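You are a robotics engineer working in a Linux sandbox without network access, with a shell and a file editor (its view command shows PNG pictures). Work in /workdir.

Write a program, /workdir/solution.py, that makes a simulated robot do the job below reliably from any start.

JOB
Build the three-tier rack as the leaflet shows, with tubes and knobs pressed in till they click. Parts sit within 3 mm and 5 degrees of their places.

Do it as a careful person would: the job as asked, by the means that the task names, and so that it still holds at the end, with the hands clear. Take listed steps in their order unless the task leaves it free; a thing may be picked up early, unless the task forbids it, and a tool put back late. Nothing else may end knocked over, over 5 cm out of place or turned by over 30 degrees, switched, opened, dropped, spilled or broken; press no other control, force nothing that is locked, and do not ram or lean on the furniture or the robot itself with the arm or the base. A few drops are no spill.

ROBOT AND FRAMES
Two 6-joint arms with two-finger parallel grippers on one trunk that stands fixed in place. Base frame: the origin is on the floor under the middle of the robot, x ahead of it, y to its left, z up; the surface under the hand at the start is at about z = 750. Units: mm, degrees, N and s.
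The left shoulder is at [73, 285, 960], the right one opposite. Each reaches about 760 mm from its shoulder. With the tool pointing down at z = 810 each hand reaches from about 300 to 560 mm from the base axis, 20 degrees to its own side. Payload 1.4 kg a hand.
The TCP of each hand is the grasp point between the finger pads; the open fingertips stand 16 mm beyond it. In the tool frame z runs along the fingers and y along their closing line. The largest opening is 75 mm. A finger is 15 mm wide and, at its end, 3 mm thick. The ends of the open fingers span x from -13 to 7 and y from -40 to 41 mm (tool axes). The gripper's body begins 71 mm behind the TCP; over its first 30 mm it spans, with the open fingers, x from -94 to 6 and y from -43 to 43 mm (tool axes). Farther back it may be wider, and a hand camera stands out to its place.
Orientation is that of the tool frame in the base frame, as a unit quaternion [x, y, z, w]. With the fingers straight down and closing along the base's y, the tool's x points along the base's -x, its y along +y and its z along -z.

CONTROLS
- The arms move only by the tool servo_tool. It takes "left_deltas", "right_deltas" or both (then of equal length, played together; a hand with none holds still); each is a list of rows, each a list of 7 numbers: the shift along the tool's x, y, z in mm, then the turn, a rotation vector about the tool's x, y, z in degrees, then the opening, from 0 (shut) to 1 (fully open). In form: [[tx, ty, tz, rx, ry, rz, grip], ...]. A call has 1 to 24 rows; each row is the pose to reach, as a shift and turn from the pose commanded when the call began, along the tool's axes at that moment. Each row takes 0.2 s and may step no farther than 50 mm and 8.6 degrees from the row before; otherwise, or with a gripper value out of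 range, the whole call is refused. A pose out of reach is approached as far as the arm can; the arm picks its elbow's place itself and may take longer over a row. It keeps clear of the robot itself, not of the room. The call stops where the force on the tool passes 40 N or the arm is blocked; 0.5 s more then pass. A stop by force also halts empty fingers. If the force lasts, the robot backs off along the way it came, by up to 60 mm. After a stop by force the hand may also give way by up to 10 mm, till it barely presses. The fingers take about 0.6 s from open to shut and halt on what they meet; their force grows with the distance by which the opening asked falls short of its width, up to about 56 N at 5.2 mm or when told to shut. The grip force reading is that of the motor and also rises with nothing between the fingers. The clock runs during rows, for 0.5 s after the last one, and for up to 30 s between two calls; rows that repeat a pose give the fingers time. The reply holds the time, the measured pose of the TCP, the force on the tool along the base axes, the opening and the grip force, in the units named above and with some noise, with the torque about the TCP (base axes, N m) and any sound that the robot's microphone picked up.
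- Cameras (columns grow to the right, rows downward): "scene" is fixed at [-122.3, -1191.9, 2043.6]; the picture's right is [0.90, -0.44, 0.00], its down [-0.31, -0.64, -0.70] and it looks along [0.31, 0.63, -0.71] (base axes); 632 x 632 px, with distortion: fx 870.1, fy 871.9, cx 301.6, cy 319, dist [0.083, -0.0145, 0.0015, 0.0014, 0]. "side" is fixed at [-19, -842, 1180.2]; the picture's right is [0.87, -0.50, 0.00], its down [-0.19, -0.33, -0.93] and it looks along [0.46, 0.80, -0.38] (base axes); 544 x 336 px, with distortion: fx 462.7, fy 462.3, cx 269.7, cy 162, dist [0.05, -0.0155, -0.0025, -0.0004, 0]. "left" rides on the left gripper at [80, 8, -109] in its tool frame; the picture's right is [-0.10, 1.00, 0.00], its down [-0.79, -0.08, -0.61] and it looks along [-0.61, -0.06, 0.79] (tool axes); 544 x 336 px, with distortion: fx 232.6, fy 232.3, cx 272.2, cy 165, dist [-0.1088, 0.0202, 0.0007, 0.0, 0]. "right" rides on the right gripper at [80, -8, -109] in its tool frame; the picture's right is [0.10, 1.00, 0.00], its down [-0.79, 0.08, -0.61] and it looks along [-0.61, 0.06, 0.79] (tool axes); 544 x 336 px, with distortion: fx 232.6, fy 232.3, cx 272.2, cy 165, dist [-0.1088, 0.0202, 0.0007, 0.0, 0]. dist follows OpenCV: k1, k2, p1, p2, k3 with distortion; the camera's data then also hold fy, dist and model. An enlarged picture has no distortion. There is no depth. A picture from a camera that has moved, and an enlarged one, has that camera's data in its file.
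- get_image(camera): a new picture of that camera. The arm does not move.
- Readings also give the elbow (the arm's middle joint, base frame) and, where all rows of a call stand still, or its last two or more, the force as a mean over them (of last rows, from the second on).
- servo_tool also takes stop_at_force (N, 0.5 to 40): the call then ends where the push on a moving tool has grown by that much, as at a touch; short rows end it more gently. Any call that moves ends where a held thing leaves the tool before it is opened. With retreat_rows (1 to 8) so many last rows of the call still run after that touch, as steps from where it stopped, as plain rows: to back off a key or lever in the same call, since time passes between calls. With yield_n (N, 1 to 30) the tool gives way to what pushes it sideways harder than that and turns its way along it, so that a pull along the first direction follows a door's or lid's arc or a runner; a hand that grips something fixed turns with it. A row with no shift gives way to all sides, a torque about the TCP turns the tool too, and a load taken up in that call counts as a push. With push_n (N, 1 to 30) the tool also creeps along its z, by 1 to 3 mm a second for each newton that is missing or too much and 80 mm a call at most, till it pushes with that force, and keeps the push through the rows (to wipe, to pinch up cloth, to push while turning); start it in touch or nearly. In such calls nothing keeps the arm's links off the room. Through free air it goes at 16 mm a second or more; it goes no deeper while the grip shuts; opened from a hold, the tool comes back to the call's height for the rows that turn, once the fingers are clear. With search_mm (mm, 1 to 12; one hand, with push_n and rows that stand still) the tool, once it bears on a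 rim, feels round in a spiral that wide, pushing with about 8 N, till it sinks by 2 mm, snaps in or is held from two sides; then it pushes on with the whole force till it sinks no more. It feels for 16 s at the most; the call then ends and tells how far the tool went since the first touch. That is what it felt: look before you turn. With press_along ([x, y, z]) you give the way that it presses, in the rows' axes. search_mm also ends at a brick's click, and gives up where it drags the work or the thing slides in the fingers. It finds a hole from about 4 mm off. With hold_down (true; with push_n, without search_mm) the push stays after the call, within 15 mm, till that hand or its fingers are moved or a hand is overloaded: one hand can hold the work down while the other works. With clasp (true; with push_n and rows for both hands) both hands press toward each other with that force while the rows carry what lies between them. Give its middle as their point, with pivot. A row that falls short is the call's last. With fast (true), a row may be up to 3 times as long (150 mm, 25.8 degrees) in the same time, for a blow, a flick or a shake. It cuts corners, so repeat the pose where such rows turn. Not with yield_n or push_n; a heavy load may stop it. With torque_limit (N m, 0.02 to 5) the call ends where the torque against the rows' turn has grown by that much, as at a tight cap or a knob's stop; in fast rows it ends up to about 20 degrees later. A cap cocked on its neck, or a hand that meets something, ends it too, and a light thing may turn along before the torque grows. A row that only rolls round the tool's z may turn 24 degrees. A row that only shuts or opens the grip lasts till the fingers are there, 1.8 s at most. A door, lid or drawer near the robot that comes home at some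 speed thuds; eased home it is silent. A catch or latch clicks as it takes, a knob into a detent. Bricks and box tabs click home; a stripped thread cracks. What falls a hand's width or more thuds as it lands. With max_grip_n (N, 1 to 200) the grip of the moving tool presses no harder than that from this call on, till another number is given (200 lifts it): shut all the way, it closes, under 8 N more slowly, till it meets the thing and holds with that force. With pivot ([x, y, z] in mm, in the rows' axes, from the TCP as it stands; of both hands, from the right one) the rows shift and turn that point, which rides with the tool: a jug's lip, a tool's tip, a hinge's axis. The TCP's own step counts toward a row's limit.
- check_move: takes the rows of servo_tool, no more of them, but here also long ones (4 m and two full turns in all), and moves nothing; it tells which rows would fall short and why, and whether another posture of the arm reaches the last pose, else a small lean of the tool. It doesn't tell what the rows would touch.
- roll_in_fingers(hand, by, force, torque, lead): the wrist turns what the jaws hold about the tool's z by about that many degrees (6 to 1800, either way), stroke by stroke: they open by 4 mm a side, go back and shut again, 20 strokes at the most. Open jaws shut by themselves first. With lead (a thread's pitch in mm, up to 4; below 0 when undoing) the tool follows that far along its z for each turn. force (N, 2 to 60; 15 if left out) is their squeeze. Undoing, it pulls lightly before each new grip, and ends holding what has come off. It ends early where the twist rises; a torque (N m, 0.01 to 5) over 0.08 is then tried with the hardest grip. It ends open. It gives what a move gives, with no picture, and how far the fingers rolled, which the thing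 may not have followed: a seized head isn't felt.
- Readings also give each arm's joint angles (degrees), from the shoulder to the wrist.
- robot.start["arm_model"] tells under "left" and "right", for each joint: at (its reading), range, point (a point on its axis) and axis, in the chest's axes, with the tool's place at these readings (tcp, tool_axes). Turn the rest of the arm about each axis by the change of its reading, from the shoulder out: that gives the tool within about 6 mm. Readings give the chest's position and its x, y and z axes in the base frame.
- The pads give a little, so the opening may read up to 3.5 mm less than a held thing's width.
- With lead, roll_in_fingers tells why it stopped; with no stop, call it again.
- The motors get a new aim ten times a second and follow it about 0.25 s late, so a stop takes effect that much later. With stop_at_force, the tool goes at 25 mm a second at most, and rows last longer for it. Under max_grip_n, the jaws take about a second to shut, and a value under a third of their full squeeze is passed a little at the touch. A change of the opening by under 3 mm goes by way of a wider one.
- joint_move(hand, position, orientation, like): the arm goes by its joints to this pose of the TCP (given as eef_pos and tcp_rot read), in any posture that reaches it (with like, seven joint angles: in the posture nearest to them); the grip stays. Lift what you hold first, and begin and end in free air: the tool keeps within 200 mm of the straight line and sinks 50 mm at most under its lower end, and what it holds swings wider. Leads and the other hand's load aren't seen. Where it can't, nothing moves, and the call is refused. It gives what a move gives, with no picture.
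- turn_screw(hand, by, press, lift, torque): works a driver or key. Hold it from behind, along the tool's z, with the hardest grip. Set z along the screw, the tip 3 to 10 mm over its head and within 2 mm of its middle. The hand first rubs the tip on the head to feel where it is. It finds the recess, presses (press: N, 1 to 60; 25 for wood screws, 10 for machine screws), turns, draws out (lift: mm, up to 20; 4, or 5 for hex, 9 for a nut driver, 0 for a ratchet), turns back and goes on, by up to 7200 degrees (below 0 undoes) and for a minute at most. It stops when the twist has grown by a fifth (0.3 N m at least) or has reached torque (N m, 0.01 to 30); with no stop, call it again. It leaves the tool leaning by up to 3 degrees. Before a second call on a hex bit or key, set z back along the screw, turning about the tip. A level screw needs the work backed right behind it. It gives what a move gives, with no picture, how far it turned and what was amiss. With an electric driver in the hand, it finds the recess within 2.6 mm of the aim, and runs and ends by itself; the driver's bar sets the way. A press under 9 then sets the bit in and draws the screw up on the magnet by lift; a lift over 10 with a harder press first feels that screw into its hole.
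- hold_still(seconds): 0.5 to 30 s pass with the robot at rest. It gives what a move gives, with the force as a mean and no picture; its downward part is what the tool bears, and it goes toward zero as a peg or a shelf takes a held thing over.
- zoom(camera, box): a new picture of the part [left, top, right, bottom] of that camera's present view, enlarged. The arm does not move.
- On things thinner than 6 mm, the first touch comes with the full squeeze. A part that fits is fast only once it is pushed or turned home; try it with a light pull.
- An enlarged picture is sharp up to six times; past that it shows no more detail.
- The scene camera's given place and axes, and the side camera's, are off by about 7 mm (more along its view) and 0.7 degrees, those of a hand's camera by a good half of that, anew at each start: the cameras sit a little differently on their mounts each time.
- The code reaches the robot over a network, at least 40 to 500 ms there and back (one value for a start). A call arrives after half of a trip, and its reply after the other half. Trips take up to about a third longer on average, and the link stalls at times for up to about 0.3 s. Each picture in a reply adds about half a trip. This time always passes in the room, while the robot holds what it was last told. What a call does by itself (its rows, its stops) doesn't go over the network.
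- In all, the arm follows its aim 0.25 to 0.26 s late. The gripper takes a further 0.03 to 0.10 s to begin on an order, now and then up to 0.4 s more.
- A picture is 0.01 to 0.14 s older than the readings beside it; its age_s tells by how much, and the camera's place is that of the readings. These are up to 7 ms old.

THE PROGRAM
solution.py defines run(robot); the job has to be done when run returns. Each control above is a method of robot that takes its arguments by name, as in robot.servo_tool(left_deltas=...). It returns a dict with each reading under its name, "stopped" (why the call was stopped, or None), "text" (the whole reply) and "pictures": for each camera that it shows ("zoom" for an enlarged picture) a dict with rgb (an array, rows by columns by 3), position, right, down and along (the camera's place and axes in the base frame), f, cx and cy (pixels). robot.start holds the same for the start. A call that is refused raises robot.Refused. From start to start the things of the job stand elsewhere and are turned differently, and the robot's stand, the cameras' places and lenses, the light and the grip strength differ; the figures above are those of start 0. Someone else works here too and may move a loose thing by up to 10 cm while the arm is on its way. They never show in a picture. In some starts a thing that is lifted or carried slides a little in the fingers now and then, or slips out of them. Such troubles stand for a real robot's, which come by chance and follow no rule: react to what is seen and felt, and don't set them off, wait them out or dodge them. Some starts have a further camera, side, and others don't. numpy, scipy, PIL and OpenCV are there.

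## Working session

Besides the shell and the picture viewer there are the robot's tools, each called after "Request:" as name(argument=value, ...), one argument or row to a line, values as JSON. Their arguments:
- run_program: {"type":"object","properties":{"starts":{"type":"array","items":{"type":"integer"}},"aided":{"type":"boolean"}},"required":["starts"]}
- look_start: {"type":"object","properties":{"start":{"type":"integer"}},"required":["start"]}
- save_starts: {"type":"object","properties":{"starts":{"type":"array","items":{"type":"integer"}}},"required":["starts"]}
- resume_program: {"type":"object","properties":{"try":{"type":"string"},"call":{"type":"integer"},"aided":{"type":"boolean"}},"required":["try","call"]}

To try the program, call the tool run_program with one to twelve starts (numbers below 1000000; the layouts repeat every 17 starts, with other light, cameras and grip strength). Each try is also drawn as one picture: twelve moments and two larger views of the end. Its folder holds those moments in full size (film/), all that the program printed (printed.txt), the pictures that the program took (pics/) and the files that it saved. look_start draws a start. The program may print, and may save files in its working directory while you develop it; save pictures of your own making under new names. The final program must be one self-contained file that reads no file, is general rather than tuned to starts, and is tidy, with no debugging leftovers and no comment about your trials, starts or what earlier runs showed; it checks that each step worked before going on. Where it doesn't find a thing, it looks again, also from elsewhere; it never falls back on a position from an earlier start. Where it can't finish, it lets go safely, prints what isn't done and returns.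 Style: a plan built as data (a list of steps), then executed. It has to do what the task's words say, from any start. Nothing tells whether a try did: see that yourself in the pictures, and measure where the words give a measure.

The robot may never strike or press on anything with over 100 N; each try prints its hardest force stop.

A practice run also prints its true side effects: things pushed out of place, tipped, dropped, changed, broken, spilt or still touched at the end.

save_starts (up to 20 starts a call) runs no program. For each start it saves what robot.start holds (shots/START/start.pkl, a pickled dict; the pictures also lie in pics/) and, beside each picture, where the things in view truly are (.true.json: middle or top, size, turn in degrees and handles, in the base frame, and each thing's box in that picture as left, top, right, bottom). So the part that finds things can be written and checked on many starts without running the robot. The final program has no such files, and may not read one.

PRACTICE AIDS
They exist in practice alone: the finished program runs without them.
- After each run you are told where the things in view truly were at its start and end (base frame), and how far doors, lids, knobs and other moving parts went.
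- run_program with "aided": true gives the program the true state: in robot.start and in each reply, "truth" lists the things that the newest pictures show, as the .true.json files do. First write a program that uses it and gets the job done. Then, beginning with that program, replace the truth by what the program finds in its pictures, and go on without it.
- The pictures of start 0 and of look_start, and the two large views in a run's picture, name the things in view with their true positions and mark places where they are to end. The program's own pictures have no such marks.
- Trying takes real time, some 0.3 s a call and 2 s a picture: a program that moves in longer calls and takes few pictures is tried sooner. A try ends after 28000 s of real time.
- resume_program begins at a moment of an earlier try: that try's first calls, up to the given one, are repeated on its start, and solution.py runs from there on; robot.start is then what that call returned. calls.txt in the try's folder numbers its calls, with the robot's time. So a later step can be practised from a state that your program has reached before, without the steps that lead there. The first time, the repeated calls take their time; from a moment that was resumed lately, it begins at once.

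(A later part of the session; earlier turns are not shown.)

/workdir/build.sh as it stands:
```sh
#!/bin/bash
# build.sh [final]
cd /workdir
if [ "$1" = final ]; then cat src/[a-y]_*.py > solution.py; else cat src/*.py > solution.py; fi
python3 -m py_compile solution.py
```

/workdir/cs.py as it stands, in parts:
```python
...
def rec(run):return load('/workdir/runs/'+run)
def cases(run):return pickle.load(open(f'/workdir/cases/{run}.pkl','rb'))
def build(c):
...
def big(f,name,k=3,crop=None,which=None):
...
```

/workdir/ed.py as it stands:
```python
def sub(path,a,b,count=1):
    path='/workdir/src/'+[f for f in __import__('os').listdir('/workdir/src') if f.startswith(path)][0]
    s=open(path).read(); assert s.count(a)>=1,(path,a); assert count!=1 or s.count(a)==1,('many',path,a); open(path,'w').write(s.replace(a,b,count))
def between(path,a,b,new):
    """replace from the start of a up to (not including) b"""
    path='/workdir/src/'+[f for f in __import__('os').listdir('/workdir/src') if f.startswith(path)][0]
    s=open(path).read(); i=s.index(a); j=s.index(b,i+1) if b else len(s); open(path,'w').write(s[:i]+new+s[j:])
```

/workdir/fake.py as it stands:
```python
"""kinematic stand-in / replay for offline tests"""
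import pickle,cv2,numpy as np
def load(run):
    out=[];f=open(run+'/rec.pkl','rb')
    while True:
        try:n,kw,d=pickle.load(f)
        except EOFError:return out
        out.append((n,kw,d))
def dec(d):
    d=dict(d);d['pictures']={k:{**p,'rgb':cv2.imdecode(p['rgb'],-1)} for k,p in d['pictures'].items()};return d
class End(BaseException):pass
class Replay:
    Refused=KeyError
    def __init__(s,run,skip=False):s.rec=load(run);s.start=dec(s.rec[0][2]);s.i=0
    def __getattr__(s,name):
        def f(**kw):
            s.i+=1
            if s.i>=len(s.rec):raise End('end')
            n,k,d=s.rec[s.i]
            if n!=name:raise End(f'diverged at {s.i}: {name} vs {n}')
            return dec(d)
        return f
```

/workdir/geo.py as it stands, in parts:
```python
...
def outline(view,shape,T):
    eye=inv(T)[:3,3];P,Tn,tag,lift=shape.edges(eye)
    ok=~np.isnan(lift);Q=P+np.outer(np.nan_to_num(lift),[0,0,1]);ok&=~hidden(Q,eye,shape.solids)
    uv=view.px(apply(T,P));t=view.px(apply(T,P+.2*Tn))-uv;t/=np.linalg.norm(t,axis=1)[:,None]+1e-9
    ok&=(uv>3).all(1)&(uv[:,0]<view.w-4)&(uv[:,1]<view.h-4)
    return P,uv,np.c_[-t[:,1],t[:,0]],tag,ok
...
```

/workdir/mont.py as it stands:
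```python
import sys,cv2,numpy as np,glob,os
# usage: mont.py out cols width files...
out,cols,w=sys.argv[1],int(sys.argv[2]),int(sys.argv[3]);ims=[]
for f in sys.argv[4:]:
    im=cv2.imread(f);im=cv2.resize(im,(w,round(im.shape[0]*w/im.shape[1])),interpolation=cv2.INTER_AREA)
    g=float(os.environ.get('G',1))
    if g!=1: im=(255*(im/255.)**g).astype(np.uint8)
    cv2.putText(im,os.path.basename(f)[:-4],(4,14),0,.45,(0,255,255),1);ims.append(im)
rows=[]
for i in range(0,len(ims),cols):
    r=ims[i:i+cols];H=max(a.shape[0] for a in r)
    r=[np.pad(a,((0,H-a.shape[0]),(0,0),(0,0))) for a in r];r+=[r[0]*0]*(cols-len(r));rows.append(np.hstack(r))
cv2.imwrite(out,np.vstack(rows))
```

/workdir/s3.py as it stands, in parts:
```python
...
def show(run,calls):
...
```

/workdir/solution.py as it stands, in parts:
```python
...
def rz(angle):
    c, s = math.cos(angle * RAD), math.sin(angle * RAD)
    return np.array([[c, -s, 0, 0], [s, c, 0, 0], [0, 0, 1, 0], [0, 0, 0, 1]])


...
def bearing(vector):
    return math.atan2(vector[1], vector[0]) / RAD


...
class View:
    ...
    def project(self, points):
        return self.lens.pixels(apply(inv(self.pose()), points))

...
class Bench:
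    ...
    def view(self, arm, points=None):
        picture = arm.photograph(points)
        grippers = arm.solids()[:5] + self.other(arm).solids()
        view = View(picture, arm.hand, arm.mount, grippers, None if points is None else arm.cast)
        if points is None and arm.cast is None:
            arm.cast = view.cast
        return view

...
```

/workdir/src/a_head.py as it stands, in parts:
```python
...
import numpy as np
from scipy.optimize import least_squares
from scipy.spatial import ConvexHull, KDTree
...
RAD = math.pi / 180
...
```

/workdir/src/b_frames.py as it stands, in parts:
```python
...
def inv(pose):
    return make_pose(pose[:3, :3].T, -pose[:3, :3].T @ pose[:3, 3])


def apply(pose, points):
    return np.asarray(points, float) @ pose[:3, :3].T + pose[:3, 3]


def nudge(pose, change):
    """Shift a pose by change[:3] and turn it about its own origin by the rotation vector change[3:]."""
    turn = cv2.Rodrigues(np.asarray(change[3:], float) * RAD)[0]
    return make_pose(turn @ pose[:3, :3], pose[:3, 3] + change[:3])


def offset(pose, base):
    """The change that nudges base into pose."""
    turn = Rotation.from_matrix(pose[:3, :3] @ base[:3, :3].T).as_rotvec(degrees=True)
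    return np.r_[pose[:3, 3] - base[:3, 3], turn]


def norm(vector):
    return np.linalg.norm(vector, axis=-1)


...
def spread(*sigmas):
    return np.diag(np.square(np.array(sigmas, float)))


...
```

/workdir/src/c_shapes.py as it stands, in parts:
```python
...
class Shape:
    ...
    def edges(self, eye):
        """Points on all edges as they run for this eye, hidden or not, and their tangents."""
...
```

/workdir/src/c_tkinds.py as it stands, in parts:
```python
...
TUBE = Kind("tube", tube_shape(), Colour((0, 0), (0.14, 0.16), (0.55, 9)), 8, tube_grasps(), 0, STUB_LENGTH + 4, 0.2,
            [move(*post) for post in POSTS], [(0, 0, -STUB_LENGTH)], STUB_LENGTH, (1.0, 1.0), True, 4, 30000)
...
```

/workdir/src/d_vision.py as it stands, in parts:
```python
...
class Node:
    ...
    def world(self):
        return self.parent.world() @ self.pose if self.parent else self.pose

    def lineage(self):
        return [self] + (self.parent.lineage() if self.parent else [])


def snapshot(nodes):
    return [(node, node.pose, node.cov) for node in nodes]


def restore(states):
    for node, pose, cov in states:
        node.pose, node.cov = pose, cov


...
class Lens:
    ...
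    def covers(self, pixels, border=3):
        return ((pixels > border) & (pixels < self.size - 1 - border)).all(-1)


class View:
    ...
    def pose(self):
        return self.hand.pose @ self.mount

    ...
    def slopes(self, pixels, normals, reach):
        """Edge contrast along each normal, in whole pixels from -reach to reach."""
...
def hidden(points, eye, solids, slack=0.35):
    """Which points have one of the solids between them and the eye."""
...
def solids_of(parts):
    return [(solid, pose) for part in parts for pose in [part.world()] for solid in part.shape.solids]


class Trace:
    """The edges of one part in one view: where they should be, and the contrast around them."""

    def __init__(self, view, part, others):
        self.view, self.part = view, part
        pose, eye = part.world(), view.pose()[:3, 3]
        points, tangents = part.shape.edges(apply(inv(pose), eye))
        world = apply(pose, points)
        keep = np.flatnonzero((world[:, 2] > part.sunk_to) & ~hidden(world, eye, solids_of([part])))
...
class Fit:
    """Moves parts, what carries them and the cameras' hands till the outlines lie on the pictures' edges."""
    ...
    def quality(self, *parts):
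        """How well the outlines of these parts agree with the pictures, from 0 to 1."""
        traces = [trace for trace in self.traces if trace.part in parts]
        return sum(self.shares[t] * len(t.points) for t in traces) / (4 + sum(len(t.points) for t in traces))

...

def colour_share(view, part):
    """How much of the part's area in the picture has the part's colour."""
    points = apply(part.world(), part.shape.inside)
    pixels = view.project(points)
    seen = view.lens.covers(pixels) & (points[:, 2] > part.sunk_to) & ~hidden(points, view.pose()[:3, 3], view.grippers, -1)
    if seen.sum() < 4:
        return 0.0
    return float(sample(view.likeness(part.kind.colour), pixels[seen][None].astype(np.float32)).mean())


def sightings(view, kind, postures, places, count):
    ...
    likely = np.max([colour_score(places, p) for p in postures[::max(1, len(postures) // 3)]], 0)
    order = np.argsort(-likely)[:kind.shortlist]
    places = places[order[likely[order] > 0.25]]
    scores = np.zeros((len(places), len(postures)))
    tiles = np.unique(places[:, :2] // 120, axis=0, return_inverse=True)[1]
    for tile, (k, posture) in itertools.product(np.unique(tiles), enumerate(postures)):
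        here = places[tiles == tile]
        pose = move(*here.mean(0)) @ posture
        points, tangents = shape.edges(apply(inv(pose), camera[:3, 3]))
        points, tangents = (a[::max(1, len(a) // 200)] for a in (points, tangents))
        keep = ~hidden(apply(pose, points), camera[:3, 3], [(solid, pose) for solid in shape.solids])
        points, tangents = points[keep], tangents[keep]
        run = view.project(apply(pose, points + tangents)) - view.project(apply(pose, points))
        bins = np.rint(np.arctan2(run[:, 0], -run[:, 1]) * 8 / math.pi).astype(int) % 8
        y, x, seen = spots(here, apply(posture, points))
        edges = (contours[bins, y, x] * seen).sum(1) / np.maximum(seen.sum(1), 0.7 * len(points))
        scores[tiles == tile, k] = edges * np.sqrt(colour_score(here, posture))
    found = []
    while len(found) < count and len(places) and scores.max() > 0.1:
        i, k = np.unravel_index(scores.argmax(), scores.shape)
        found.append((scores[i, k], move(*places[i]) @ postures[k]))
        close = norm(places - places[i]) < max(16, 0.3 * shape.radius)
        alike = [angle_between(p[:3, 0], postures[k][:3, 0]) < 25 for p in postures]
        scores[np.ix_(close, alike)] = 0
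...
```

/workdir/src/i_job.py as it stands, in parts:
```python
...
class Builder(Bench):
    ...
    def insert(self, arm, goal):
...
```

```bash
cd /workdir && cat > b2.py <<'E'
from cs import *
r=rec('014_start2');ims=[]
cs={c['call']:c for c in cases('014_start2')}
rng=np.random.default_rng(0)
for call,base in ((26,24),(28,28)):
    c=dict(cs[base]);c['views']=[dict(c['views'][0],call=call)]
    b,views,g,h,ns=build(c);p=g[0][0]
    if call==26:p.pose=nudge(p.pose,[-3,24,10,0,0,0])
    st=snapshot(ns);res=[]
    for k in range(40):
        restore(st);p.pose=nudge(p.pose,rng.normal(size=6)*[4,4,6,2,2,2]);p.cov=spread(8,8,8,4,4,4)
        f=Fit(views,[p],b.parts);rel=inv(views[0].pose())@p.world();res.append((f.quality(p),norm(rel[:3,3]),f))
    res.sort(key=lambda x:-x[0])
    print(call,' '.join(f'{q:.2f}/{d:.0f}' for q,d,_ in res))
    big(res[0][2],f'm{call}.png',2)
E
python3 b2.py; python3 mont.py v/m.png 1 1088 v/m26.png v/m28.png
```

```text
26 0.67/282 0.67/282 0.67/282 0.67/282 0.67/282 0.67/282 0.67/282 0.67/282 0.67/282 0.67/282 0.67/282 0.67/282 0.67/282 0.67/282 0.67/282 0.67/282 0.67/282 0.67/282 0.67/282 0.67/282 0.66/282 0.66/282 0.66/282 0.66/282 0.66/282 0.66/282 0.66/282 0.66/282 0.66/282 0.66/282 0.66/282 0.66/282 0.66/282 0.66/282 0.66/282 0.66/282 0.66/282 0.66/282 0.25/288 0.24/289
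28 0.62/319 0.62/319 0.62/319 0.62/319 0.62/319 0.61/319 0.61/319 0.61/319 0.61/319 0.61/319 0.61/319 0.61/319 0.61/319 0.61/318 0.61/319 0.61/319 0.61/319 0.61/319 0.61/319 0.61/319 0.61/319 0.61/319 0.61/319 0.61/319 0.61/319 0.61/319 0.61/319 0.61/319 0.54/319 0.51/320 0.50/320 0.37/327 0.35/337 0.28/337 0.28/336 0.28/340 0.27/338 0.24/335 0.19/338 0.15/342
```

View /workdir/v/m.png

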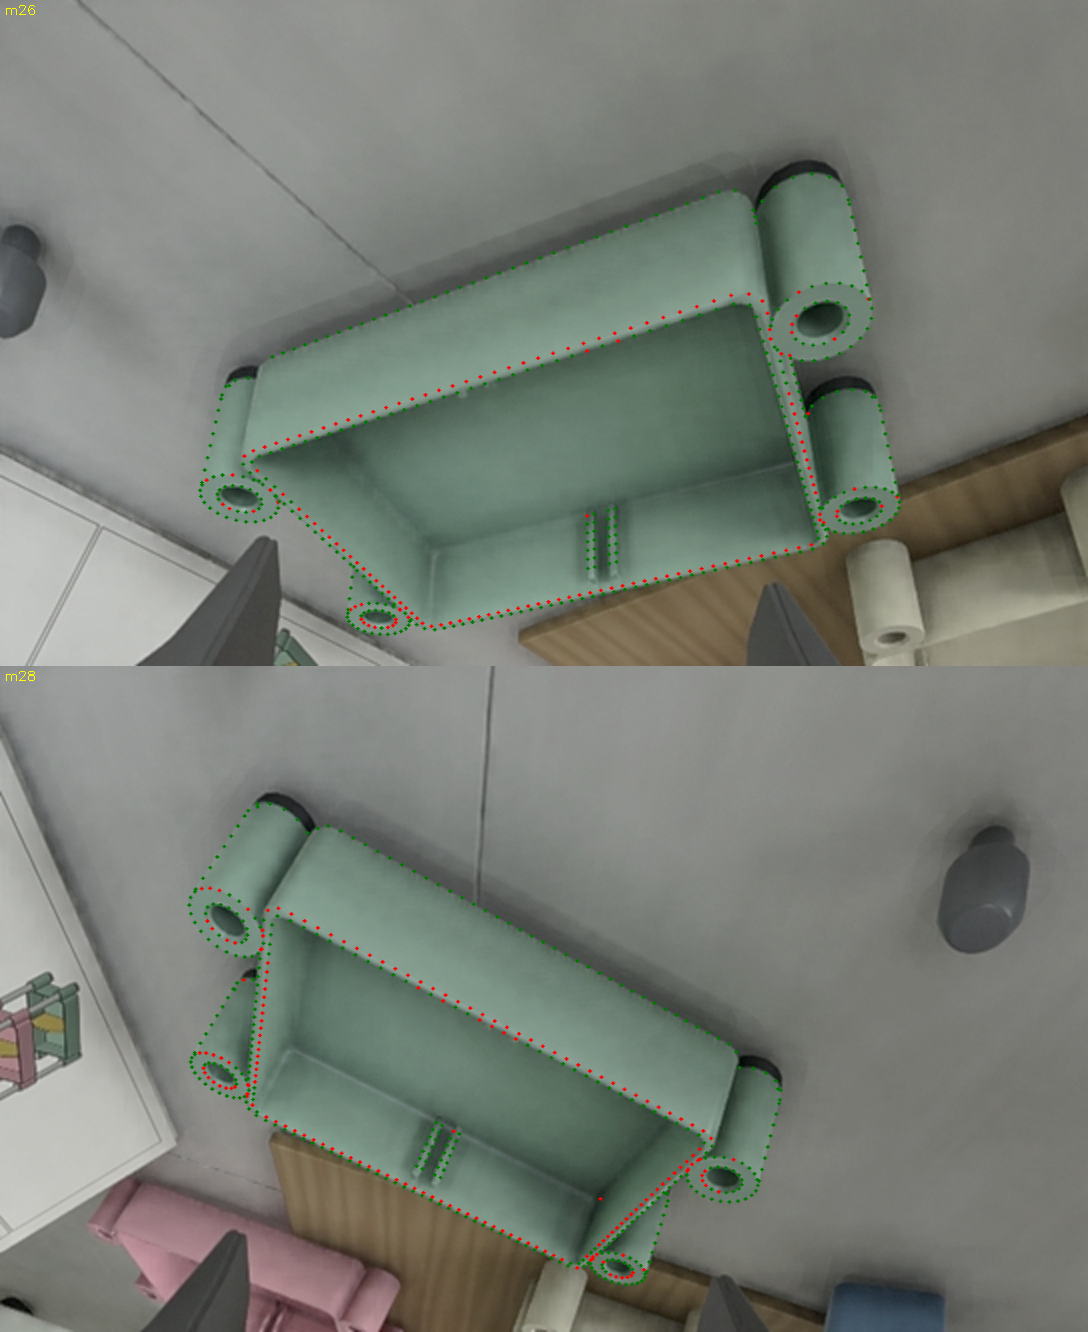

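```bash
cd /workdir && cat > b3.py <<'E'
from cs import *
import sys,time,collections
rng=np.random.default_rng(0);out=[]
t0=time.time()
for run in sys.argv[2:]:
  for c in cases(run)[::2]:
    if not c['ok']:continue
    b,views,g,h,ns=build(c);parts=[*sum(g,[]),*h];st=snapshot(ns)
    movers=list(dict.fromkeys(p.lineage()[-1] if p.seat else p for p in parts))
    res=[]
    for k in range(7):
        restore(st)
        for n,p in zip(ns,c['after']):n.pose=p
        for m in movers:
            if k:m.pose=nudge(m.pose,np.linalg.cholesky(m.drift+1e-9*np.eye(6))@rng.normal(size=6)*3)
            m.cov=m.cov+8*m.drift
        f=Fit(views,parts,b.parts)
        pts=[np.vstack([apply(inv(views[0].pose())@p.world(),p.shape.corners if p.kind.period else [(0,0,0),(0,0,60 if p.kind is TUBE else 10)]) for p in gg]) for gg in g]
        res.append(([f.quality(*gg) for gg in g],pts))
    best=max(res,key=lambda r:sum(r[0]))
    for q,pts in res:
        for i,gg in enumerate(g):out.append((run,c['call'],gg[0].kind.name.split()[-1],len(views),q[i],best[0][i],norm(pts[i]-best[1][i]).max()))
pickle.dump(out,open(sys.argv[1],'wb'));print(time.time()-t0)
E
cat > b4.py <<'E'
import pickle,sys,numpy as np
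o=sum([pickle.load(open(f,'rb')) for f in sys.argv[1:]],[])
for k in sorted({x[2] for x in o}):
    r=[x for x in o if x[2]==k];g=[x[4] for x in r if x[6]<3];w=[x[4] for x in r if x[6]>=3]
    print(k,len(r),f'wrong {len(w)/len(r):.3f}','right q',np.percentile(g,[0,2,10,50,90]).round(2),'scatter',np.percentile([x[6] for x in r if x[6]<3],[50,90]).round(2),'wrong q',np.sort(w)[::-1][:10].round(2))
E
python3 b3.py /tmp/a1.pkl 014_start5 014_start1 014_start2 & python3 b3.py /tmp/a2.pkl 014_start0 014_start12 014_start4; wait; python3 b4.py /tmp/a1.pkl /tmp/a2.pkl
```

```text
208.66610097885132
252.53803086280823
cup 28 wrong 0.107 right q [0.55 0.55 0.56 0.86 0.91] scatter [0.2  0.58] wrong q [0.57 0.51 0.36]
divider 420 wrong 0.169 right q [0.55 0.64 0.67 0.82 0.85] scatter [0.11 0.57] wrong q [0.87 0.86 0.84 0.81 0.73 0.73 0.71 0.71 0.68 0.68]
knob 35 wrong 0.086 right q [0.71 0.71 0.75 0.85 0.87] scatter [0.2 0.4] wrong q [0.37 0.17 0.1 ]
tray 1463 wrong 0.068 right q [0.4  0.58 0.63 0.73 0.8 ] scatter [0.17 0.81] wrong q [0.73 0.71 0.7  0.7  0.69 0.69 0.69 0.69 0.69 0.69]
tube 777 wrong 0.187 right q [0.43 0.57 0.67 0.77 0.88] scatter [0.17 1.06] wrong q [0.86 0.85 0.84 0.84 0.84 0.84 0.83 0.83 0.82 0.82]
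```

```bash
cd /workdir && python3 - <<'E'
import pickle,numpy as np
o=pickle.load(open('/tmp/a1.pkl','rb'))+pickle.load(open('/tmp/a2.pkl','rb'))
for x in o:
    if x[6]>=3 and x[4]>0.55:print(x[0],x[1],x[2],x[3],*np.round(x[4:],2))
E
```

```text
014_start5 104 tray 1 0.67 0.67 3.3
014_start5 104 tray 1 0.6 0.67 8.46
014_start5 104 tray 1 0.6 0.67 7.33
014_start5 104 tray 1 0.61 0.67 8.34
014_start5 104 tray 1 0.64 0.67 4.94
014_start5 119 tray 1 0.63 0.7 8.52
014_start5 119 tray 1 0.65 0.7 10.43
014_start5 119 tray 1 0.67 0.7 4.07
014_start5 152 divider 1 0.81 0.92 12.55
014_start5 152 divider 1 0.86 0.92 12.89
014_start5 152 divider 1 0.84 0.92 12.78
014_start5 168 divider 2 0.65 0.85 3.4
014_start5 221 divider 1 0.87 0.92 12.98
014_start5 300 divider 2 0.56 0.85 7.28
014_start5 446 tube 2 0.56 0.75 7.89
014_start5 452 tube 1 0.83 0.87 4.64
014_start5 452 tube 1 0.81 0.87 5.93
014_start5 452 tube 1 0.75 0.87 7.67
014_start5 478 tray 2 0.68 0.72 3.9
014_start5 478 tube 2 0.78 0.8 4.04
014_start5 478 tray 2 0.67 0.72 3.8
014_start5 478 tube 2 0.81 0.8 3.52
014_start5 478 tray 2 0.66 0.72 3.73
014_start5 478 tube 2 0.81 0.8 5.37
014_start5 486 tray 2 0.68 0.69 8.0
014_start5 486 tube 2 0.81 0.82 8.25
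014_start5 486 tray 2 0.68 0.69 7.74
014_start5 486 tube 2 0.81 0.82 7.98
014_start5 486 tray 2 0.69 0.69 7.18
014_start5 486 tube 2 0.82 0.82 5.84
014_start5 486 tray 2 0.69 0.69 7.96
014_start5 486 tube 2 0.81 0.82 8.19
014_start5 486 tray 2 0.69 0.69 8.21
014_start5 486 tube 2 0.74 0.82 8.54
014_start5 486 tray 2 0.58 0.69 11.02
014_start5 491 tray 2 0.67 0.73 7.59
014_start5 491 tube 2 0.79 0.82 5.28
014_start5 491 tube 2 0.81 0.82 3.77
014_start5 491 tube 2 0.81 0.82 4.14
014_start5 491 tray 2 0.67 0.73 4.48
014_start5 491 tube 2 0.81 0.82 3.69
014_start5 499 divider 1 0.58 0.67 9.31
014_start5 517 divider 2 0.61 0.79 6.44
014_start5 555 tray 2 0.69 0.74 3.3
014_start5 635 tube 1 0.79 0.88 8.74
014_start5 635 tube 1 0.78 0.88 9.99
014_start5 635 tube 1 0.84 0.88 10.29
014_start5 692 tray 2 0.69 0.71 3.42
014_start5 692 tube 2 0.76 0.76 4.87
014_start5 692 tray 2 0.67 0.71 4.12
014_start5 692 tube 2 0.76 0.76 4.38
014_start5 692 tray 2 0.58 0.71 4.95
014_start5 692 tray 2 0.58 0.71 16.33
014_start5 692 tube 2 0.77 0.76 15.05
014_start5 700 tray 2 0.65 0.67 4.78
014_start5 700 tube 2 0.77 0.78 5.02
014_start5 700 tray 2 0.57 0.67 5.41
014_start5 700 tube 2 0.78 0.78 5.27
014_start5 700 tube 2 0.78 0.78 3.78
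014_start5 700 tray 2 0.64 0.67 4.64
014_start5 700 tube 2 0.77 0.78 3.94
014_start5 705 tray 2 0.69 0.67 3.87
014_start5 705 tube 2 0.8 0.88 4.54
014_start5 705 tube 2 0.79 0.88 3.6
014_start5 705 tray 2 0.7 0.67 4.54
014_start5 705 tube 2 0.82 0.88 5.09
014_start5 705 tube 2 0.8 0.88 3.6
014_start5 705 tube 2 0.58 0.88 4.48
014_start5 705 tray 2 0.68 0.67 4.04
014_start5 705 tube 2 0.75 0.88 4.57
014_start5 713 divider 1 0.55 0.78 8.85
014_start5 713 divider 1 0.57 0.78 10.95
014_start5 726 divider 2 0.59 0.83 4.65
014_start5 740 divider 2 0.58 0.74 5.29
014_start1 124 tray 1 0.68 0.7 3.75
014_start1 136 tray 1 0.69 0.79 7.98
014_start1 154 divider 1 0.63 0.9 3.17
014_start1 154 divider 1 0.64 0.9 3.24
014_start1 154 divider 1 0.66 0.9 3.34
014_start1 154 divider 1 0.63 0.9 3.81
014_start1 154 divider 1 0.6 0.9 3.0
014_start1 162 divider 2 0.6 0.72 5.39
014_start1 162 divider 2 0.6 0.72 5.36
014_start1 254 tube 2 0.64 0.75 16.03
014_start1 254 tube 2 0.6 0.75 11.97
014_start1 280 tube 2 0.73 0.74 4.57
014_start1 280 tray 2 0.66 0.67 5.33
014_start1 280 tube 2 0.76 0.74 4.11
014_start1 280 tray 2 0.62 0.67 5.44
014_start1 280 tube 2 0.73 0.74 4.49
014_start1 280 tray 2 0.65 0.67 5.08
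014_start1 280 tube 2 0.71 0.74 4.52
014_start1 280 tray 2 0.66 0.67 5.5
014_start1 280 tube 2 0.74 0.74 4.51
014_start1 280 tray 2 0.65 0.67 5.49
014_start1 286 tube 1 0.83 0.87 7.02
014_start1 286 tube 1 0.74 0.87 4.9
014_start1 286 tube 1 0.86 0.87 8.12
014_start1 286 tube 1 0.84 0.87 7.35
014_start1 286 tube 1 0.85 0.87 8.94
014_start1 354 divider 1 0.64 0.82 6.59
014_start1 354 divider 1 0.6 0.82 7.41
014_start1 362 divider 2 0.57 0.73 4.85
014_start1 362 divider 2 0.59 0.73 3.33
014_start0 114 cup 1 0.57 0.9 5.73
014_start0 143 tray 1 0.68 0.69 3.39
014_start0 152 divider 1 0.58 0.59 11.88
014_start0 186 divider 1 0.62 0.75 5.51
014_start0 264 tube 1 0.63 0.85 5.58
014_start0 264 tube 1 0.65 0.85 5.85
014_start0 284 tube 1 0.68 0.72 4.86
014_start0 284 tube 1 0.68 0.72 7.69
014_start0 308 tube 2 0.6 0.74 5.56
014_start0 308 tube 2 0.6 0.74 5.56
014_start0 314 tube 1 0.55 0.74 3.27
014_start0 362 divider 1 0.61 0.62 18.06
014_start0 362 divider 1 0.57 0.62 18.16
014_start0 385 divider 1 0.65 0.68 3.54
014_start0 392 divider 1 0.68 0.69 3.75
014_start0 398 divider 2 0.59 0.67 8.11
014_start0 422 tube 2 0.82 0.82 7.54
014_start0 430 tube 2 0.59 0.75 14.62
014_start0 468 tray 1 0.67 0.63 4.53
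014_start0 502 tube 2 0.56 0.69 9.04
014_start0 548 tube 1 0.59 0.66 6.93
014_start0 548 tube 1 0.62 0.66 10.11
014_start0 548 tube 1 0.63 0.66 6.48
014_start0 548 tray 1 0.71 0.76 3.56
014_start0 548 tube 1 0.59 0.66 7.79
014_start0 548 tube 1 0.65 0.66 6.73
014_start0 548 tray 1 0.7 0.76 3.54
014_start0 548 tube 1 0.6 0.66 7.26
014_start12 116 tray 1 0.56 0.66 6.17
014_start12 116 tray 1 0.65 0.66 5.29
014_start12 116 tray 1 0.63 0.66 7.56
014_start12 127 divider 1 0.63 0.79 16.13
014_start12 151 divider 2 0.63 0.81 4.87
014_start12 164 tube 1 0.55 0.92 4.57
014_start12 273 tube 1 0.59 0.79 11.37
014_start12 273 tube 1 0.77 0.79 3.77
014_start12 298 tray 2 0.73 0.76 3.84
014_start12 298 tube 2 0.61 0.83 5.36
014_start12 298 tube 2 0.65 0.83 3.91
014_start12 298 tray 2 0.68 0.76 7.41
014_start12 298 tube 2 0.84 0.83 6.9
014_start12 298 tray 2 0.63 0.76 12.79
014_start12 298 tube 2 0.84 0.83 12.99
014_start12 298 tray 2 0.69 0.76 3.92
014_start12 298 tube 2 0.82 0.83 3.78
014_start12 325 divider 2 0.73 0.73 4.21
014_start12 325 divider 2 0.73 0.73 4.2
014_start12 325 divider 2 0.68 0.73 3.57
014_start12 325 divider 2 0.71 0.73 4.09
014_start12 325 divider 2 0.71 0.73 4.09
014_start12 348 divider 2 0.58 0.8 3.78
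014_start12 348 divider 2 0.56 0.8 3.83
014_start12 381 tube 1 0.6 0.65 8.19
014_start12 381 tube 1 0.58 0.65 8.64
014_start12 381 tube 1 0.59 0.65 7.69
014_start12 381 tube 1 0.64 0.65 7.26
014_start12 381 tube 1 0.59 0.65 8.35
014_start12 459 tube 1 0.62 0.62 9.32
014_start12 459 tube 1 0.6 0.62 8.04
014_start12 459 tube 1 0.61 0.62 9.83
014_start12 459 tube 1 0.57 0.62 10.06
014_start12 459 tube 1 0.64 0.62 9.39
014_start12 459 tube 1 0.63 0.62 3.5
014_start4 154 tray 1 0.6 0.63 4.91
014_start4 154 tray 1 0.57 0.63 4.63
```

```bash
cd /workdir && cp -r src /tmp/src_old && cp solution.py /tmp/solution_old.py && cat > b3.py <<'E'
from cs import *
import sys,time,collections
out=[]
t0=time.time()
for run in sys.argv[2:]:
  for c in cases(run)[::3]:
    if not c['ok']:continue
    rng=np.random.default_rng(c['call'])
    b,views,g,h,ns=build(c);parts=[*sum(g,[]),*h];st=snapshot(ns)
    movers=list(dict.fromkeys(p.lineage()[-1] if p.seat else p for p in parts))
    res=[]
    for k in range(6):
        restore(st)
        for n,p in zip(ns,c['after']):n.pose=p
        for m in movers:
            if k:m.pose=nudge(m.pose,np.linalg.cholesky(m.drift+1e-9*np.eye(6))@rng.normal(size=6)*3)
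            m.cov=m.cov+8*m.drift
        f=Fit(views,parts,b.parts)
        res.append(([f.quality(*gg) for gg in g],snapshot(ns),f))
    best=max(res,key=lambda r:sum(r[0]))
    def pix(state):
        restore(state);o=[]
        for t in best[2].traces:
            P=t.part.world()
            if not t.part.kind.period:   # undo the turn about the axis
                B=[p for n,p,_ in best[1] if n is t.part][0];d=inv(t.part.pose)@B;P=P@rz(bearing(d[:3,0]))
            o.append((t.view.project(apply(P,t.points))*t.normals).sum(1)/t.scale)
        return o
    ref=pix(best[1])
    for q,s,_ in res:
        px=pix(s)
        for i,gg in enumerate(g):
            d=max([np.percentile(abs(a-r),90) for a,r,t in zip(px,ref,best[2].traces) if t.part in gg],default=0)
            out.append((run,c['call'],gg[0].kind.name.split()[-1],len(views),q[i],best[0][i],d))
pickle.dump(out,open(sys.argv[1],'wb'));print(time.time()-t0)
E
cat > b4.py <<'E'
import pickle,sys,numpy as np
o=sum([pickle.load(open(f,'rb')) for f in sys.argv[1:]],[])
for k in sorted({x[2] for x in o}):
    r=[x for x in o if x[2]==k];g=[x[4] for x in r if x[6]<1];w=[x[4] for x in r if x[6]>=1]
    print(k,len(r),f'wrong {len(w)/len(r):.3f}','right q',np.percentile(g,[0,2,10,50,90]).round(2),'scatter',np.percentile([x[6] for x in r if x[6]<1],[50,90]).round(2),'wrong q',np.sort(w)[::-1][:12].round(2))
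E
cat > bench.sh <<'E'
python3 b3.py /tmp/a1.pkl 014_start5 014_start1 014_start2 & python3 b3.py /tmp/a2.pkl 014_start0 014_start12 014_start4; wait; python3 b4.py /tmp/a1.pkl /tmp/a2.pkl
E
export OMP_NUM_THREADS=1 OPENBLAS_NUM_THREADS=1; bash bench.sh
```

```text
80.93115973472595
93.37789463996887
cup 18 wrong 0.000 right q [0.55 0.55 0.55 0.82 0.89] scatter [0.06 0.1 ] wrong q []
divider 246 wrong 0.146 right q [0.54 0.63 0.66 0.81 0.85] scatter [0.04 0.1 ] wrong q [0.7  0.69 0.68 0.68 0.68 0.65 0.64 0.63 0.63 0.61 0.6  0.58]
knob 18 wrong 0.056 right q [0.78 0.78 0.78 0.86 0.89] scatter [0.07 0.14] wrong q [0.22]
tray 804 wrong 0.096 right q [0.55 0.59 0.64 0.73 0.82] scatter [0.04 0.15] wrong q [0.76 0.75 0.72 0.71 0.7  0.7  0.7  0.69 0.69 0.69 0.69 0.68]
tube 450 wrong 0.149 right q [0.42 0.6  0.67 0.77 0.87] scatter [0.03 0.09] wrong q [0.73 0.7  0.7  0.69 0.69 0.69 0.69 0.68 0.68 0.67 0.67 0.65]
```

```bash
cd /workdir && cat > /tmp/p.py <<'E'
import sys;sys.path.insert(0,'/workdir')
from ed import *
between('d_','class Trace:','def colour_share','''def outline(shape, pose, eye):
    """The edge points that a shape doesn't hide itself, their tangents and their weights; creases often don't show."""
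    points, tangents = shape.edges(apply(inv(pose), eye))
    world = apply(pose, points)
    beyond = world + 2.5 * (world - eye) / norm(world - eye)[:, None]
    covered, crease = np.split(hidden(np.vstack([world, beyond]), eye, [(solid, pose) for solid in shape.solids]), 2)
    return points[~covered], tangents[~covered], np.where(crease, 0.3, 1.0)[~covered]


class Trace:
    """The edges of one part in one view: where they should be, and the contrast around them."""

    def __init__(self, view, part, others):
        self.view, self.part = view, part
        pose, eye = part.world(), view.pose()[:3, 3]
        points, tangents, weights = outline(part.shape, pose, eye)
        world = apply(pose, points)
        keep = np.flatnonzero(world[:, 2] > part.sunk_to)
        self.whole = len(keep)
        keep = keep[view.lens.covers(view.project(world[keep]))]
        keep = keep[~hidden(world[keep], eye, others)]
        keep = keep[~hidden(world[keep], eye, view.grippers, -1.0)]
        self.points, self.tangents, self.weights = points[keep], tangents[keep], weights[keep]

    def linearise(self, nodes):
        """Find the pixels, the normals and how far the edges move along them as each node is nudged."""
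        view, pose = self.view, self.part.world()
        world = apply(pose, self.points)
        self.pixels = view.project(world)
        motion = np.stack([view.project(world + 0.1 * axis) - self.pixels for axis in np.eye(3)], 1) / 0.1
        run = np.einsum("ni,nij->nj", self.tangents @ pose[:3, :3].T, motion)
        self.normals = run[:, ::-1] * [-1, 1] / (norm(run)[:, None] + 1e-9)
        pull = np.einsum("nij,nj->ni", motion, self.normals)
        self.scale = float(np.median(norm(pull)))
        self.worth = self.weights * min(1, 50 / self.weights.sum())
        self.rows = np.zeros((len(world), 6 * len(nodes)))
        for node, sign in [(node, 1) for node in self.part.lineage()] + [(view.hand, -1)]:
            axes = node.parent.world()[:3, :3] if node.parent else np.eye(3)
            turn = np.cross(world - node.world()[:3, 3], pull) * RAD
            at = 6 * nodes.index(node)
            self.rows[:, at:at + 6] += sign * np.hstack([pull @ axes, turn @ axes])

    def measure(self, reach):
        """Note the strongest few edges along each normal."""
        self.reach = reach
        slope = self.view.slopes(self.pixels, self.normals, reach)
        knee = max(0.012, 2.5 * float(np.percentile(slope, 35)))
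        before, here, after = slope[:, :-2], slope[:, 1:-1], slope[:, 2:]
        peak = (here >= before) & (here > after)
        self.profile = np.where(peak, here ** 2 / (here ** 2 + knee ** 2), 0)
        places = np.arange(1 - reach, reach) + 0.5 * (before - after) / np.where(peak, before - 2 * here + after, -1e9)
        pull = self.profile * here ** 0.25
        strongest = np.argsort(-pull)[:, :7]
        self.places, self.strength, self.pull = (np.take_along_axis(a, strongest, 1) for a in (places, self.profile, pull))

    def match(self, expected, window):
        """The most likely edge near the expected place of each point: (place, strength)."""
        best = (self.pull * np.exp(-0.5 * ((self.places - expected[..., None]) / window) ** 2)).argmax(-1)
        rows = np.arange(len(self.points))
        return self.places[rows, best], self.strength[rows, best]

    def window(self, mm):
        return max(mm * self.scale, 0.6 + 0.5 * mm)

    def agreement(self, expected):
        """The share of the outline that lies on edges running its way, with all directions counting alike."""
        window = self.window(0.6)
        places, strength = self.match(expected, window / 2)
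        pixels = self.pixels + self.normals * expected[:, None]
        across = self.view.slopes(pixels, self.normals, 2).max(1)
        along = self.view.slopes(pixels, self.normals[:, ::-1] * [1, -1], 1).mean(1)
        found = (np.abs(places - expected) < window) & (strength > 0.4) & (across > 2.5 * along)
        direction = np.rint(np.arctan2(*self.normals.T) * 4 / math.pi).astype(int) % 4
        weights = self.weights / (np.bincount(direction, self.weights)[direction] + 6)
        return float(weights @ found / weights.sum())


def best_shift(traces, sigma, rank):
    """The shift of the whole outline that puts most of it on edges (or the runner-up, by rank)."""
    reach = traces[0].reach
    every = max(1, sum(len(t.points) for t in traces) // 160)
    normals = np.vstack([t.normals[::every] for t in traces]).astype(np.float32)
    blur = max(1.0, 0.7 * traces[0].scale)
    strength = np.vstack([(t.profile * t.weights[:, None])[::every] for t in traces])
    strength = cv2.GaussianBlur(strength, (int(3 * blur) * 2 + 1, 1), blur)
    steps = np.arange(2 - reach, reach - 1, max(1.0, 0.5 * blur), dtype=np.float32)
    shifts = np.stack(np.meshgrid(steps, steps), -1).reshape(-1, 2)
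    shifts = shifts[norm(shifts) < reach - 2]
    columns = np.rint(shifts @ normals.T).astype(int) + reach - 1
    score = strength[np.arange(len(normals)), columns].mean(1) * (1 - 0.03 * (norm(shifts) / sigma) ** 2)
    for _ in range(rank):
        score[norm(shifts - shifts[score.argmax()]) < 4 * blur] = -np.inf
    return shifts[score.argmax()]


class Fit:
    """Moves parts, what carries them and the cameras' hands till the outlines lie on the pictures' edges."""
    PASSES = (((3.0, 2.2), 1, 2), ((1.6, 1.1, 0.7), 40, 4), ((0.7, 0.5), 1, 3))    # windows, starts, rounds

    def __init__(self, views, parts, scenery=(), rank=0):
        self.views, self.parts, self.scenery = views, parts, [*parts, *(p for p in scenery if p not in parts)]
        self.nodes = list(dict.fromkeys([n for p in parts for n in p.lineage()] + [v.hand for v in views]))
        self.before, self.chance = snapshot(self.nodes), np.random.default_rng(0)
        self.prior = block_diag(*(node.cov + node.drift for node in self.nodes))
        self.information = np.linalg.inv(self.prior)
        self.trace()
        self.search(rank)
        for windows, starts, rounds in self.PASSES:
            for _ in range(rounds):
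                if self.refine(windows, starts) < 0.3 * windows[-1]:
                    break
        self.shares = {trace: trace.agreement(trace.rows @ self.step) for trace in self.traces}
        for i, node in enumerate(self.nodes):
            node.cov = self.posterior[6 * i:6 * i + 6, 6 * i:6 * i + 6]

    def trace(self):
        traces = [Trace(view, part, solids_of(p for p in self.scenery if p is not part))
                  for view in self.views for part in self.parts]
        self.traces = [trace for trace in traces if len(trace.points) >= 8]
        for trace in self.traces:
            trace.linearise(self.nodes)

    def moved(self):
        return np.concatenate([offset(node.pose, pose) for node, pose, _ in self.before])

    def solve(self, findings, moved, starts=1):
        """Least-squares steps and their covariances for findings (trace, places, weights) with a row for each start."""
        hessian, gradient = np.tile(self.information, (starts, 1, 1)), np.tile(-self.information @ moved, (starts, 1))
        for trace, places, weights in findings:
            weights = np.atleast_2d(weights * trace.worth / max(0.5, 0.35 * trace.scale) ** 2)
            hessian += (trace.rows.T * weights[:, None]) @ trace.rows
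            gradient += (weights * places) @ trace.rows
        cov = np.linalg.inv(hessian)
        return np.einsum("sij,sj->si", cov, gradient), cov

    def take(self, step):
        for node, change in zip(self.nodes, step.reshape(-1, 6)):
            node.pose = nudge(node.pose, change)

    def search(self, rank):
        """Slide each rigid group of outlines over its picture, as far as its uncertainty allows."""
        groups, findings = {}, []
        for trace in self.traces:
            groups.setdefault((trace.view, trace.part.lineage()[-1]), []).append(trace)
        for traces in groups.values():
            sigma = max(np.percentile(np.sqrt(((t.rows @ self.prior) * t.rows).sum(1)), 80) for t in traces)
            for trace in traces:
                trace.measure(int(np.clip(3 * sigma, 4, 80)) + 2)
            shift = best_shift(traces, sigma, rank)
            findings += [(t, t.normals @ shift, 0.03) for t in traces]
        self.take(self.solve(findings, self.moved())[0][0])

    def refine(self, windows, starts):
        """Draw the outlines to the edges within ever narrower windows, and keep the best of several scattered starts.

        Gives how far they moved.
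        """
        self.trace()
        moved = self.moved()
        scatter = np.linalg.cholesky(self.solve([(t, 0, 0.0006) for t in self.traces], moved)[1][0])
        steps = self.chance.normal(size=(starts, len(moved))) @ scatter.T * np.linspace(0, 1.5, starts)[:, None]
        for trace in self.traces:
            trace.measure(int(2.5 * trace.window(windows[0] + 2 * (starts > 1))) + 3)
        for mm in np.repeat(windows, 2):
            findings = []
            for trace in self.traces:
                expected, window = steps @ trace.rows.T, trace.window(mm)
                places, strength = trace.match(expected, window)
                findings.append((trace, places, strength / (1 + ((places - expected) / window) ** 2 / 2) ** 2))
            steps, cov = self.solve(findings, moved, starts)
        doubt = (((moved + steps) @ self.information) * (moved + steps)).sum(1)
        best = np.argmax(sum(weights @ trace.worth for trace, _, weights in findings) - 0.25 * doubt)
        self.step, self.posterior = steps[best], cov[best]
        self.take(self.step)
        return max([np.abs(trace.rows @ self.step).mean() / trace.scale for trace in self.traces], default=0.0)

    def quality(self, *parts):
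        """How well the outlines of these parts agree with the pictures, from 0 to 1."""
        traces = [trace for trace in self.traces if trace.part in parts]
        return sum(self.shares[t] * len(t.points) for t in traces) / (4 + sum(len(t.points) for t in traces))

    def shown(self, part):
        """The share of a part's outline that the best of the pictures shows."""
        return max([len(t.points) / t.whole for t in self.traces if t.part is part], default=0.0)

    def surprise(self):
        """By how many standard deviations the node that moved most did so."""
        moved = self.moved()
        return math.sqrt((moved * (self.information @ moved)).reshape(-1, 6).sum(1).max())


''')
sub('d_','''        points, tangents = shape.edges(apply(inv(pose), camera[:3, 3]))
        points, tangents = (a[::max(1, len(a) // 200)] for a in (points, tangents))
        keep = ~hidden(apply(pose, points), camera[:3, 3], [(solid, pose) for solid in shape.solids])
        points, tangents = points[keep], tangents[keep]
''','''        points, tangents, weights = (a[::max(1, len(a) // 120)] for a in outline(shape, pose, camera[:3, 3]))
''')
sub('d_','''        edges = (contours[bins, y, x] * seen).sum(1) / np.maximum(seen.sum(1), 0.7 * len(points))''','''        edges = (contours[bins, y, x] * seen) @ weights / np.maximum(seen @ weights, 0.7 * weights.sum())''')
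sub('a_','from scipy.optimize','from scipy.linalg import block_diag\nfrom scipy.optimize')
E
python3 /tmp/p.py && ./build.sh && export OMP_NUM_THREADS=1 OPENBLAS_NUM_THREADS=1; bash bench.sh
```

```text
112.63617944717407
134.4900619983673
cup 18 wrong 0.000 right q [0.52 0.52 0.52 0.79 0.85] scatter [0.06 0.14] wrong q []
divider 246 wrong 0.106 right q [0.58 0.67 0.71 0.85 0.87] scatter [0.03 0.06] wrong q [0.74 0.66 0.66 0.65 0.65 0.63 0.63 0.62 0.62 0.61 0.6  0.6 ]
knob 18 wrong 0.056 right q [0.81 0.82 0.83 0.89 0.9 ] scatter [0.1  0.15] wrong q [0.14]
tray 804 wrong 0.051 right q [0.6  0.64 0.69 0.77 0.84] scatter [0.04 0.13] wrong q [0.78 0.78 0.77 0.77 0.77 0.76 0.74 0.74 0.74 0.72 0.72 0.67]
tube 450 wrong 0.089 right q [0.41 0.61 0.67 0.77 0.87] scatter [0.03 0.1 ] wrong q [0.73 0.72 0.69 0.69 0.64 0.62 0.6  0.59 0.58 0.54 0.53 0.53]
```

```bash
cd /workdir && python3 - <<'E'
import pickle,numpy as np
o=pickle.load(open('/tmp/a1.pkl','rb'))+pickle.load(open('/tmp/a2.pkl','rb'))
for x in o:
    if x[6]>=1 and x[4]>0.55:print(x[0],x[1],x[2],x[3],*np.round(x[4:],2))
print()
for x in o:
    if x[5]<0.6 and x[4]==x[5]:print(x[0],x[1],x[2],x[3],*np.round(x[4:],2))
E
```

```text
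014_start5 104 tray 1 0.72 0.78 1.36
014_start5 104 tray 1 0.78 0.78 1.55
014_start5 104 tray 1 0.77 0.78 1.37
014_start5 104 tray 1 0.74 0.78 1.4
014_start5 104 tray 1 0.78 0.78 1.34
014_start5 320 divider 2 0.65 0.89 3.48
014_start5 478 tray 2 0.74 0.77 1.94
014_start5 499 divider 1 0.56 0.77 7.02
014_start5 499 divider 1 0.55 0.77 7.24
014_start5 573 tube 2 0.58 0.77 17.05
014_start5 700 tray 2 0.72 0.74 2.75
014_start5 735 divider 2 0.65 0.85 4.24
014_start5 735 divider 2 0.74 0.85 1.86
014_start1 124 tray 1 0.76 0.8 1.08
014_start1 124 tray 1 0.56 0.8 1.83
014_start1 124 tray 1 0.77 0.8 1.11
014_start1 139 divider 1 0.57 0.83 5.3
014_start1 139 divider 1 0.57 0.83 5.26
014_start1 185 tube 2 0.6 0.69 17.48
014_start1 185 tube 2 0.59 0.69 17.57
014_start1 256 tube 1 0.73 0.75 7.14
014_start1 340 divider 2 0.66 0.79 5.92
014_start1 362 divider 2 0.62 0.74 5.67
014_start1 377 tube 2 0.69 0.7 2.58
014_start0 152 divider 1 0.57 0.67 1.1
014_start0 152 divider 1 0.57 0.67 1.15
014_start0 152 divider 1 0.57 0.67 1.17
014_start0 282 tube 2 0.62 0.72 17.05
014_start0 312 tray 2 0.61 0.65 1.68
014_start0 312 tube 2 0.69 0.71 17.23
014_start0 354 tray 2 0.66 0.75 2.24
014_start0 395 divider 2 0.61 0.63 8.1
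014_start0 395 divider 2 0.63 0.63 7.96
014_start0 395 divider 2 0.6 0.63 8.06
014_start0 395 divider 2 0.6 0.63 8.01
014_start0 395 divider 2 0.62 0.63 7.95
014_start0 406 divider 2 0.66 0.68 2.0
014_start0 440 tray 2 0.59 0.8 14.11
014_start0 479 tube 1 0.72 0.77 6.91
014_start12 110 tray 1 0.67 0.7 1.84
014_start12 110 tray 1 0.64 0.7 1.84
014_start12 110 tray 1 0.63 0.7 1.83
014_start12 110 tray 1 0.64 0.7 2.59
014_start12 110 tray 1 0.65 0.7 1.94
014_start12 156 divider 2 0.63 0.81 4.09
014_start12 263 tray 2 0.74 0.76 1.15
014_start12 273 tray 1 0.58 0.69 1.35
014_start12 273 tray 1 0.56 0.69 1.32
014_start12 273 tray 1 0.64 0.69 1.25
014_start12 294 tray 2 0.77 0.8 1.36
014_start12 315 divider 1 0.6 0.82 5.46
014_start12 315 divider 1 0.57 0.82 5.24
014_start12 334 divider 2 0.58 0.78 2.27
014_start12 457 tube 2 0.64 0.74 15.34

014_start12 381 tube 1 0.6 0.6 0.0
014_start4 106 cup 1 0.52 0.52 0.0
```

```bash
cd /workdir && cat > b5.py <<'E'
from cs import *
import sys
# b5.py run call thr : draw best and worst-but-high solution
rows=[]
for a in sys.argv[1:]:
    run,call=a.split(':');run='014_start'+run
    c=[c for c in cases(run) if c['call']==int(call)][0]
    rng=np.random.default_rng(c['call'])
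    b,views,g,h,ns=build(c);parts=[*sum(g,[]),*h];st=snapshot(ns)
    movers=list(dict.fromkeys(p.lineage()[-1] if p.seat else p for p in parts));res=[]
    for k in range(6):
        restore(st)
        for n,p in zip(ns,c['after']):n.pose=p
        for m in movers:
            if k:m.pose=nudge(m.pose,np.linalg.cholesky(m.drift+1e-9*np.eye(6))@rng.normal(size=6)*3)
            m.cov=m.cov+8*m.drift
        f=Fit(views,parts,b.parts);res.append((sum(f.quality(*gg) for gg in g),f,apply(inv(views[0].pose()),parts[0].world()[:3,3]),[round(f.quality(*gg),2) for gg in g]))
    best=max(res,key=lambda r:r[0]);print(a,[(r[3],(r[2]-best[2]).round(1).tolist()) for r in res])
    far=max([r for r in res if r[0]>0.72*best[0]],key=lambda r:norm(r[2]-best[2]))
    ims=[]
    for r in (best,far):
        big(r[1],'t.png',2);im=cv2.imread('/workdir/v/t.png');ims.append(cv2.resize(im,None,fx=.75,fy=.75,interpolation=cv2.INTER_AREA))
    rows.append(np.hstack(ims))
cv2.imwrite('/workdir/v/m.png',np.vstack(rows))
E
python3 b5.py 5:104 12:110 1:256
```

```text
5:104 [([0.72], [1.2, -0.4, -0.4]), ([0.78], [1.1, -1.1, -0.2]), ([0.77], [1.2, -0.2, -0.4]), ([0.74], [1.2, -0.3, -0.4]), ([0.78], [0.0, 0.0, 0.0]), ([0.78], [1.2, -0.2, -0.5])]
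12:110 [([0.67], [0.4, 1.6, -1.0]), ([0.64], [0.3, 1.6, -1.1]), ([0.63], [0.4, 1.5, -1.1]), ([0.7], [0.0, 0.0, 0.0]), ([0.64], [2.0, -0.9, -0.8]), ([0.65], [0.4, 1.7, -1.1])]
1:256 [([0.7, 0.85], [0.0, 0.2, -0.8]), ([0.73, 0.8], [-0.6, -10.0, 5.4]), ([0.71, 0.87], [0.1, 0.6, -2.3]), ([0.75, 0.83], [0.0, 0.0, 0.0]), ([0.7, 0.81], [0.0, 0.1, -0.9]), ([0.7, 0.86], [0.0, 1.0, -2.7])]
```

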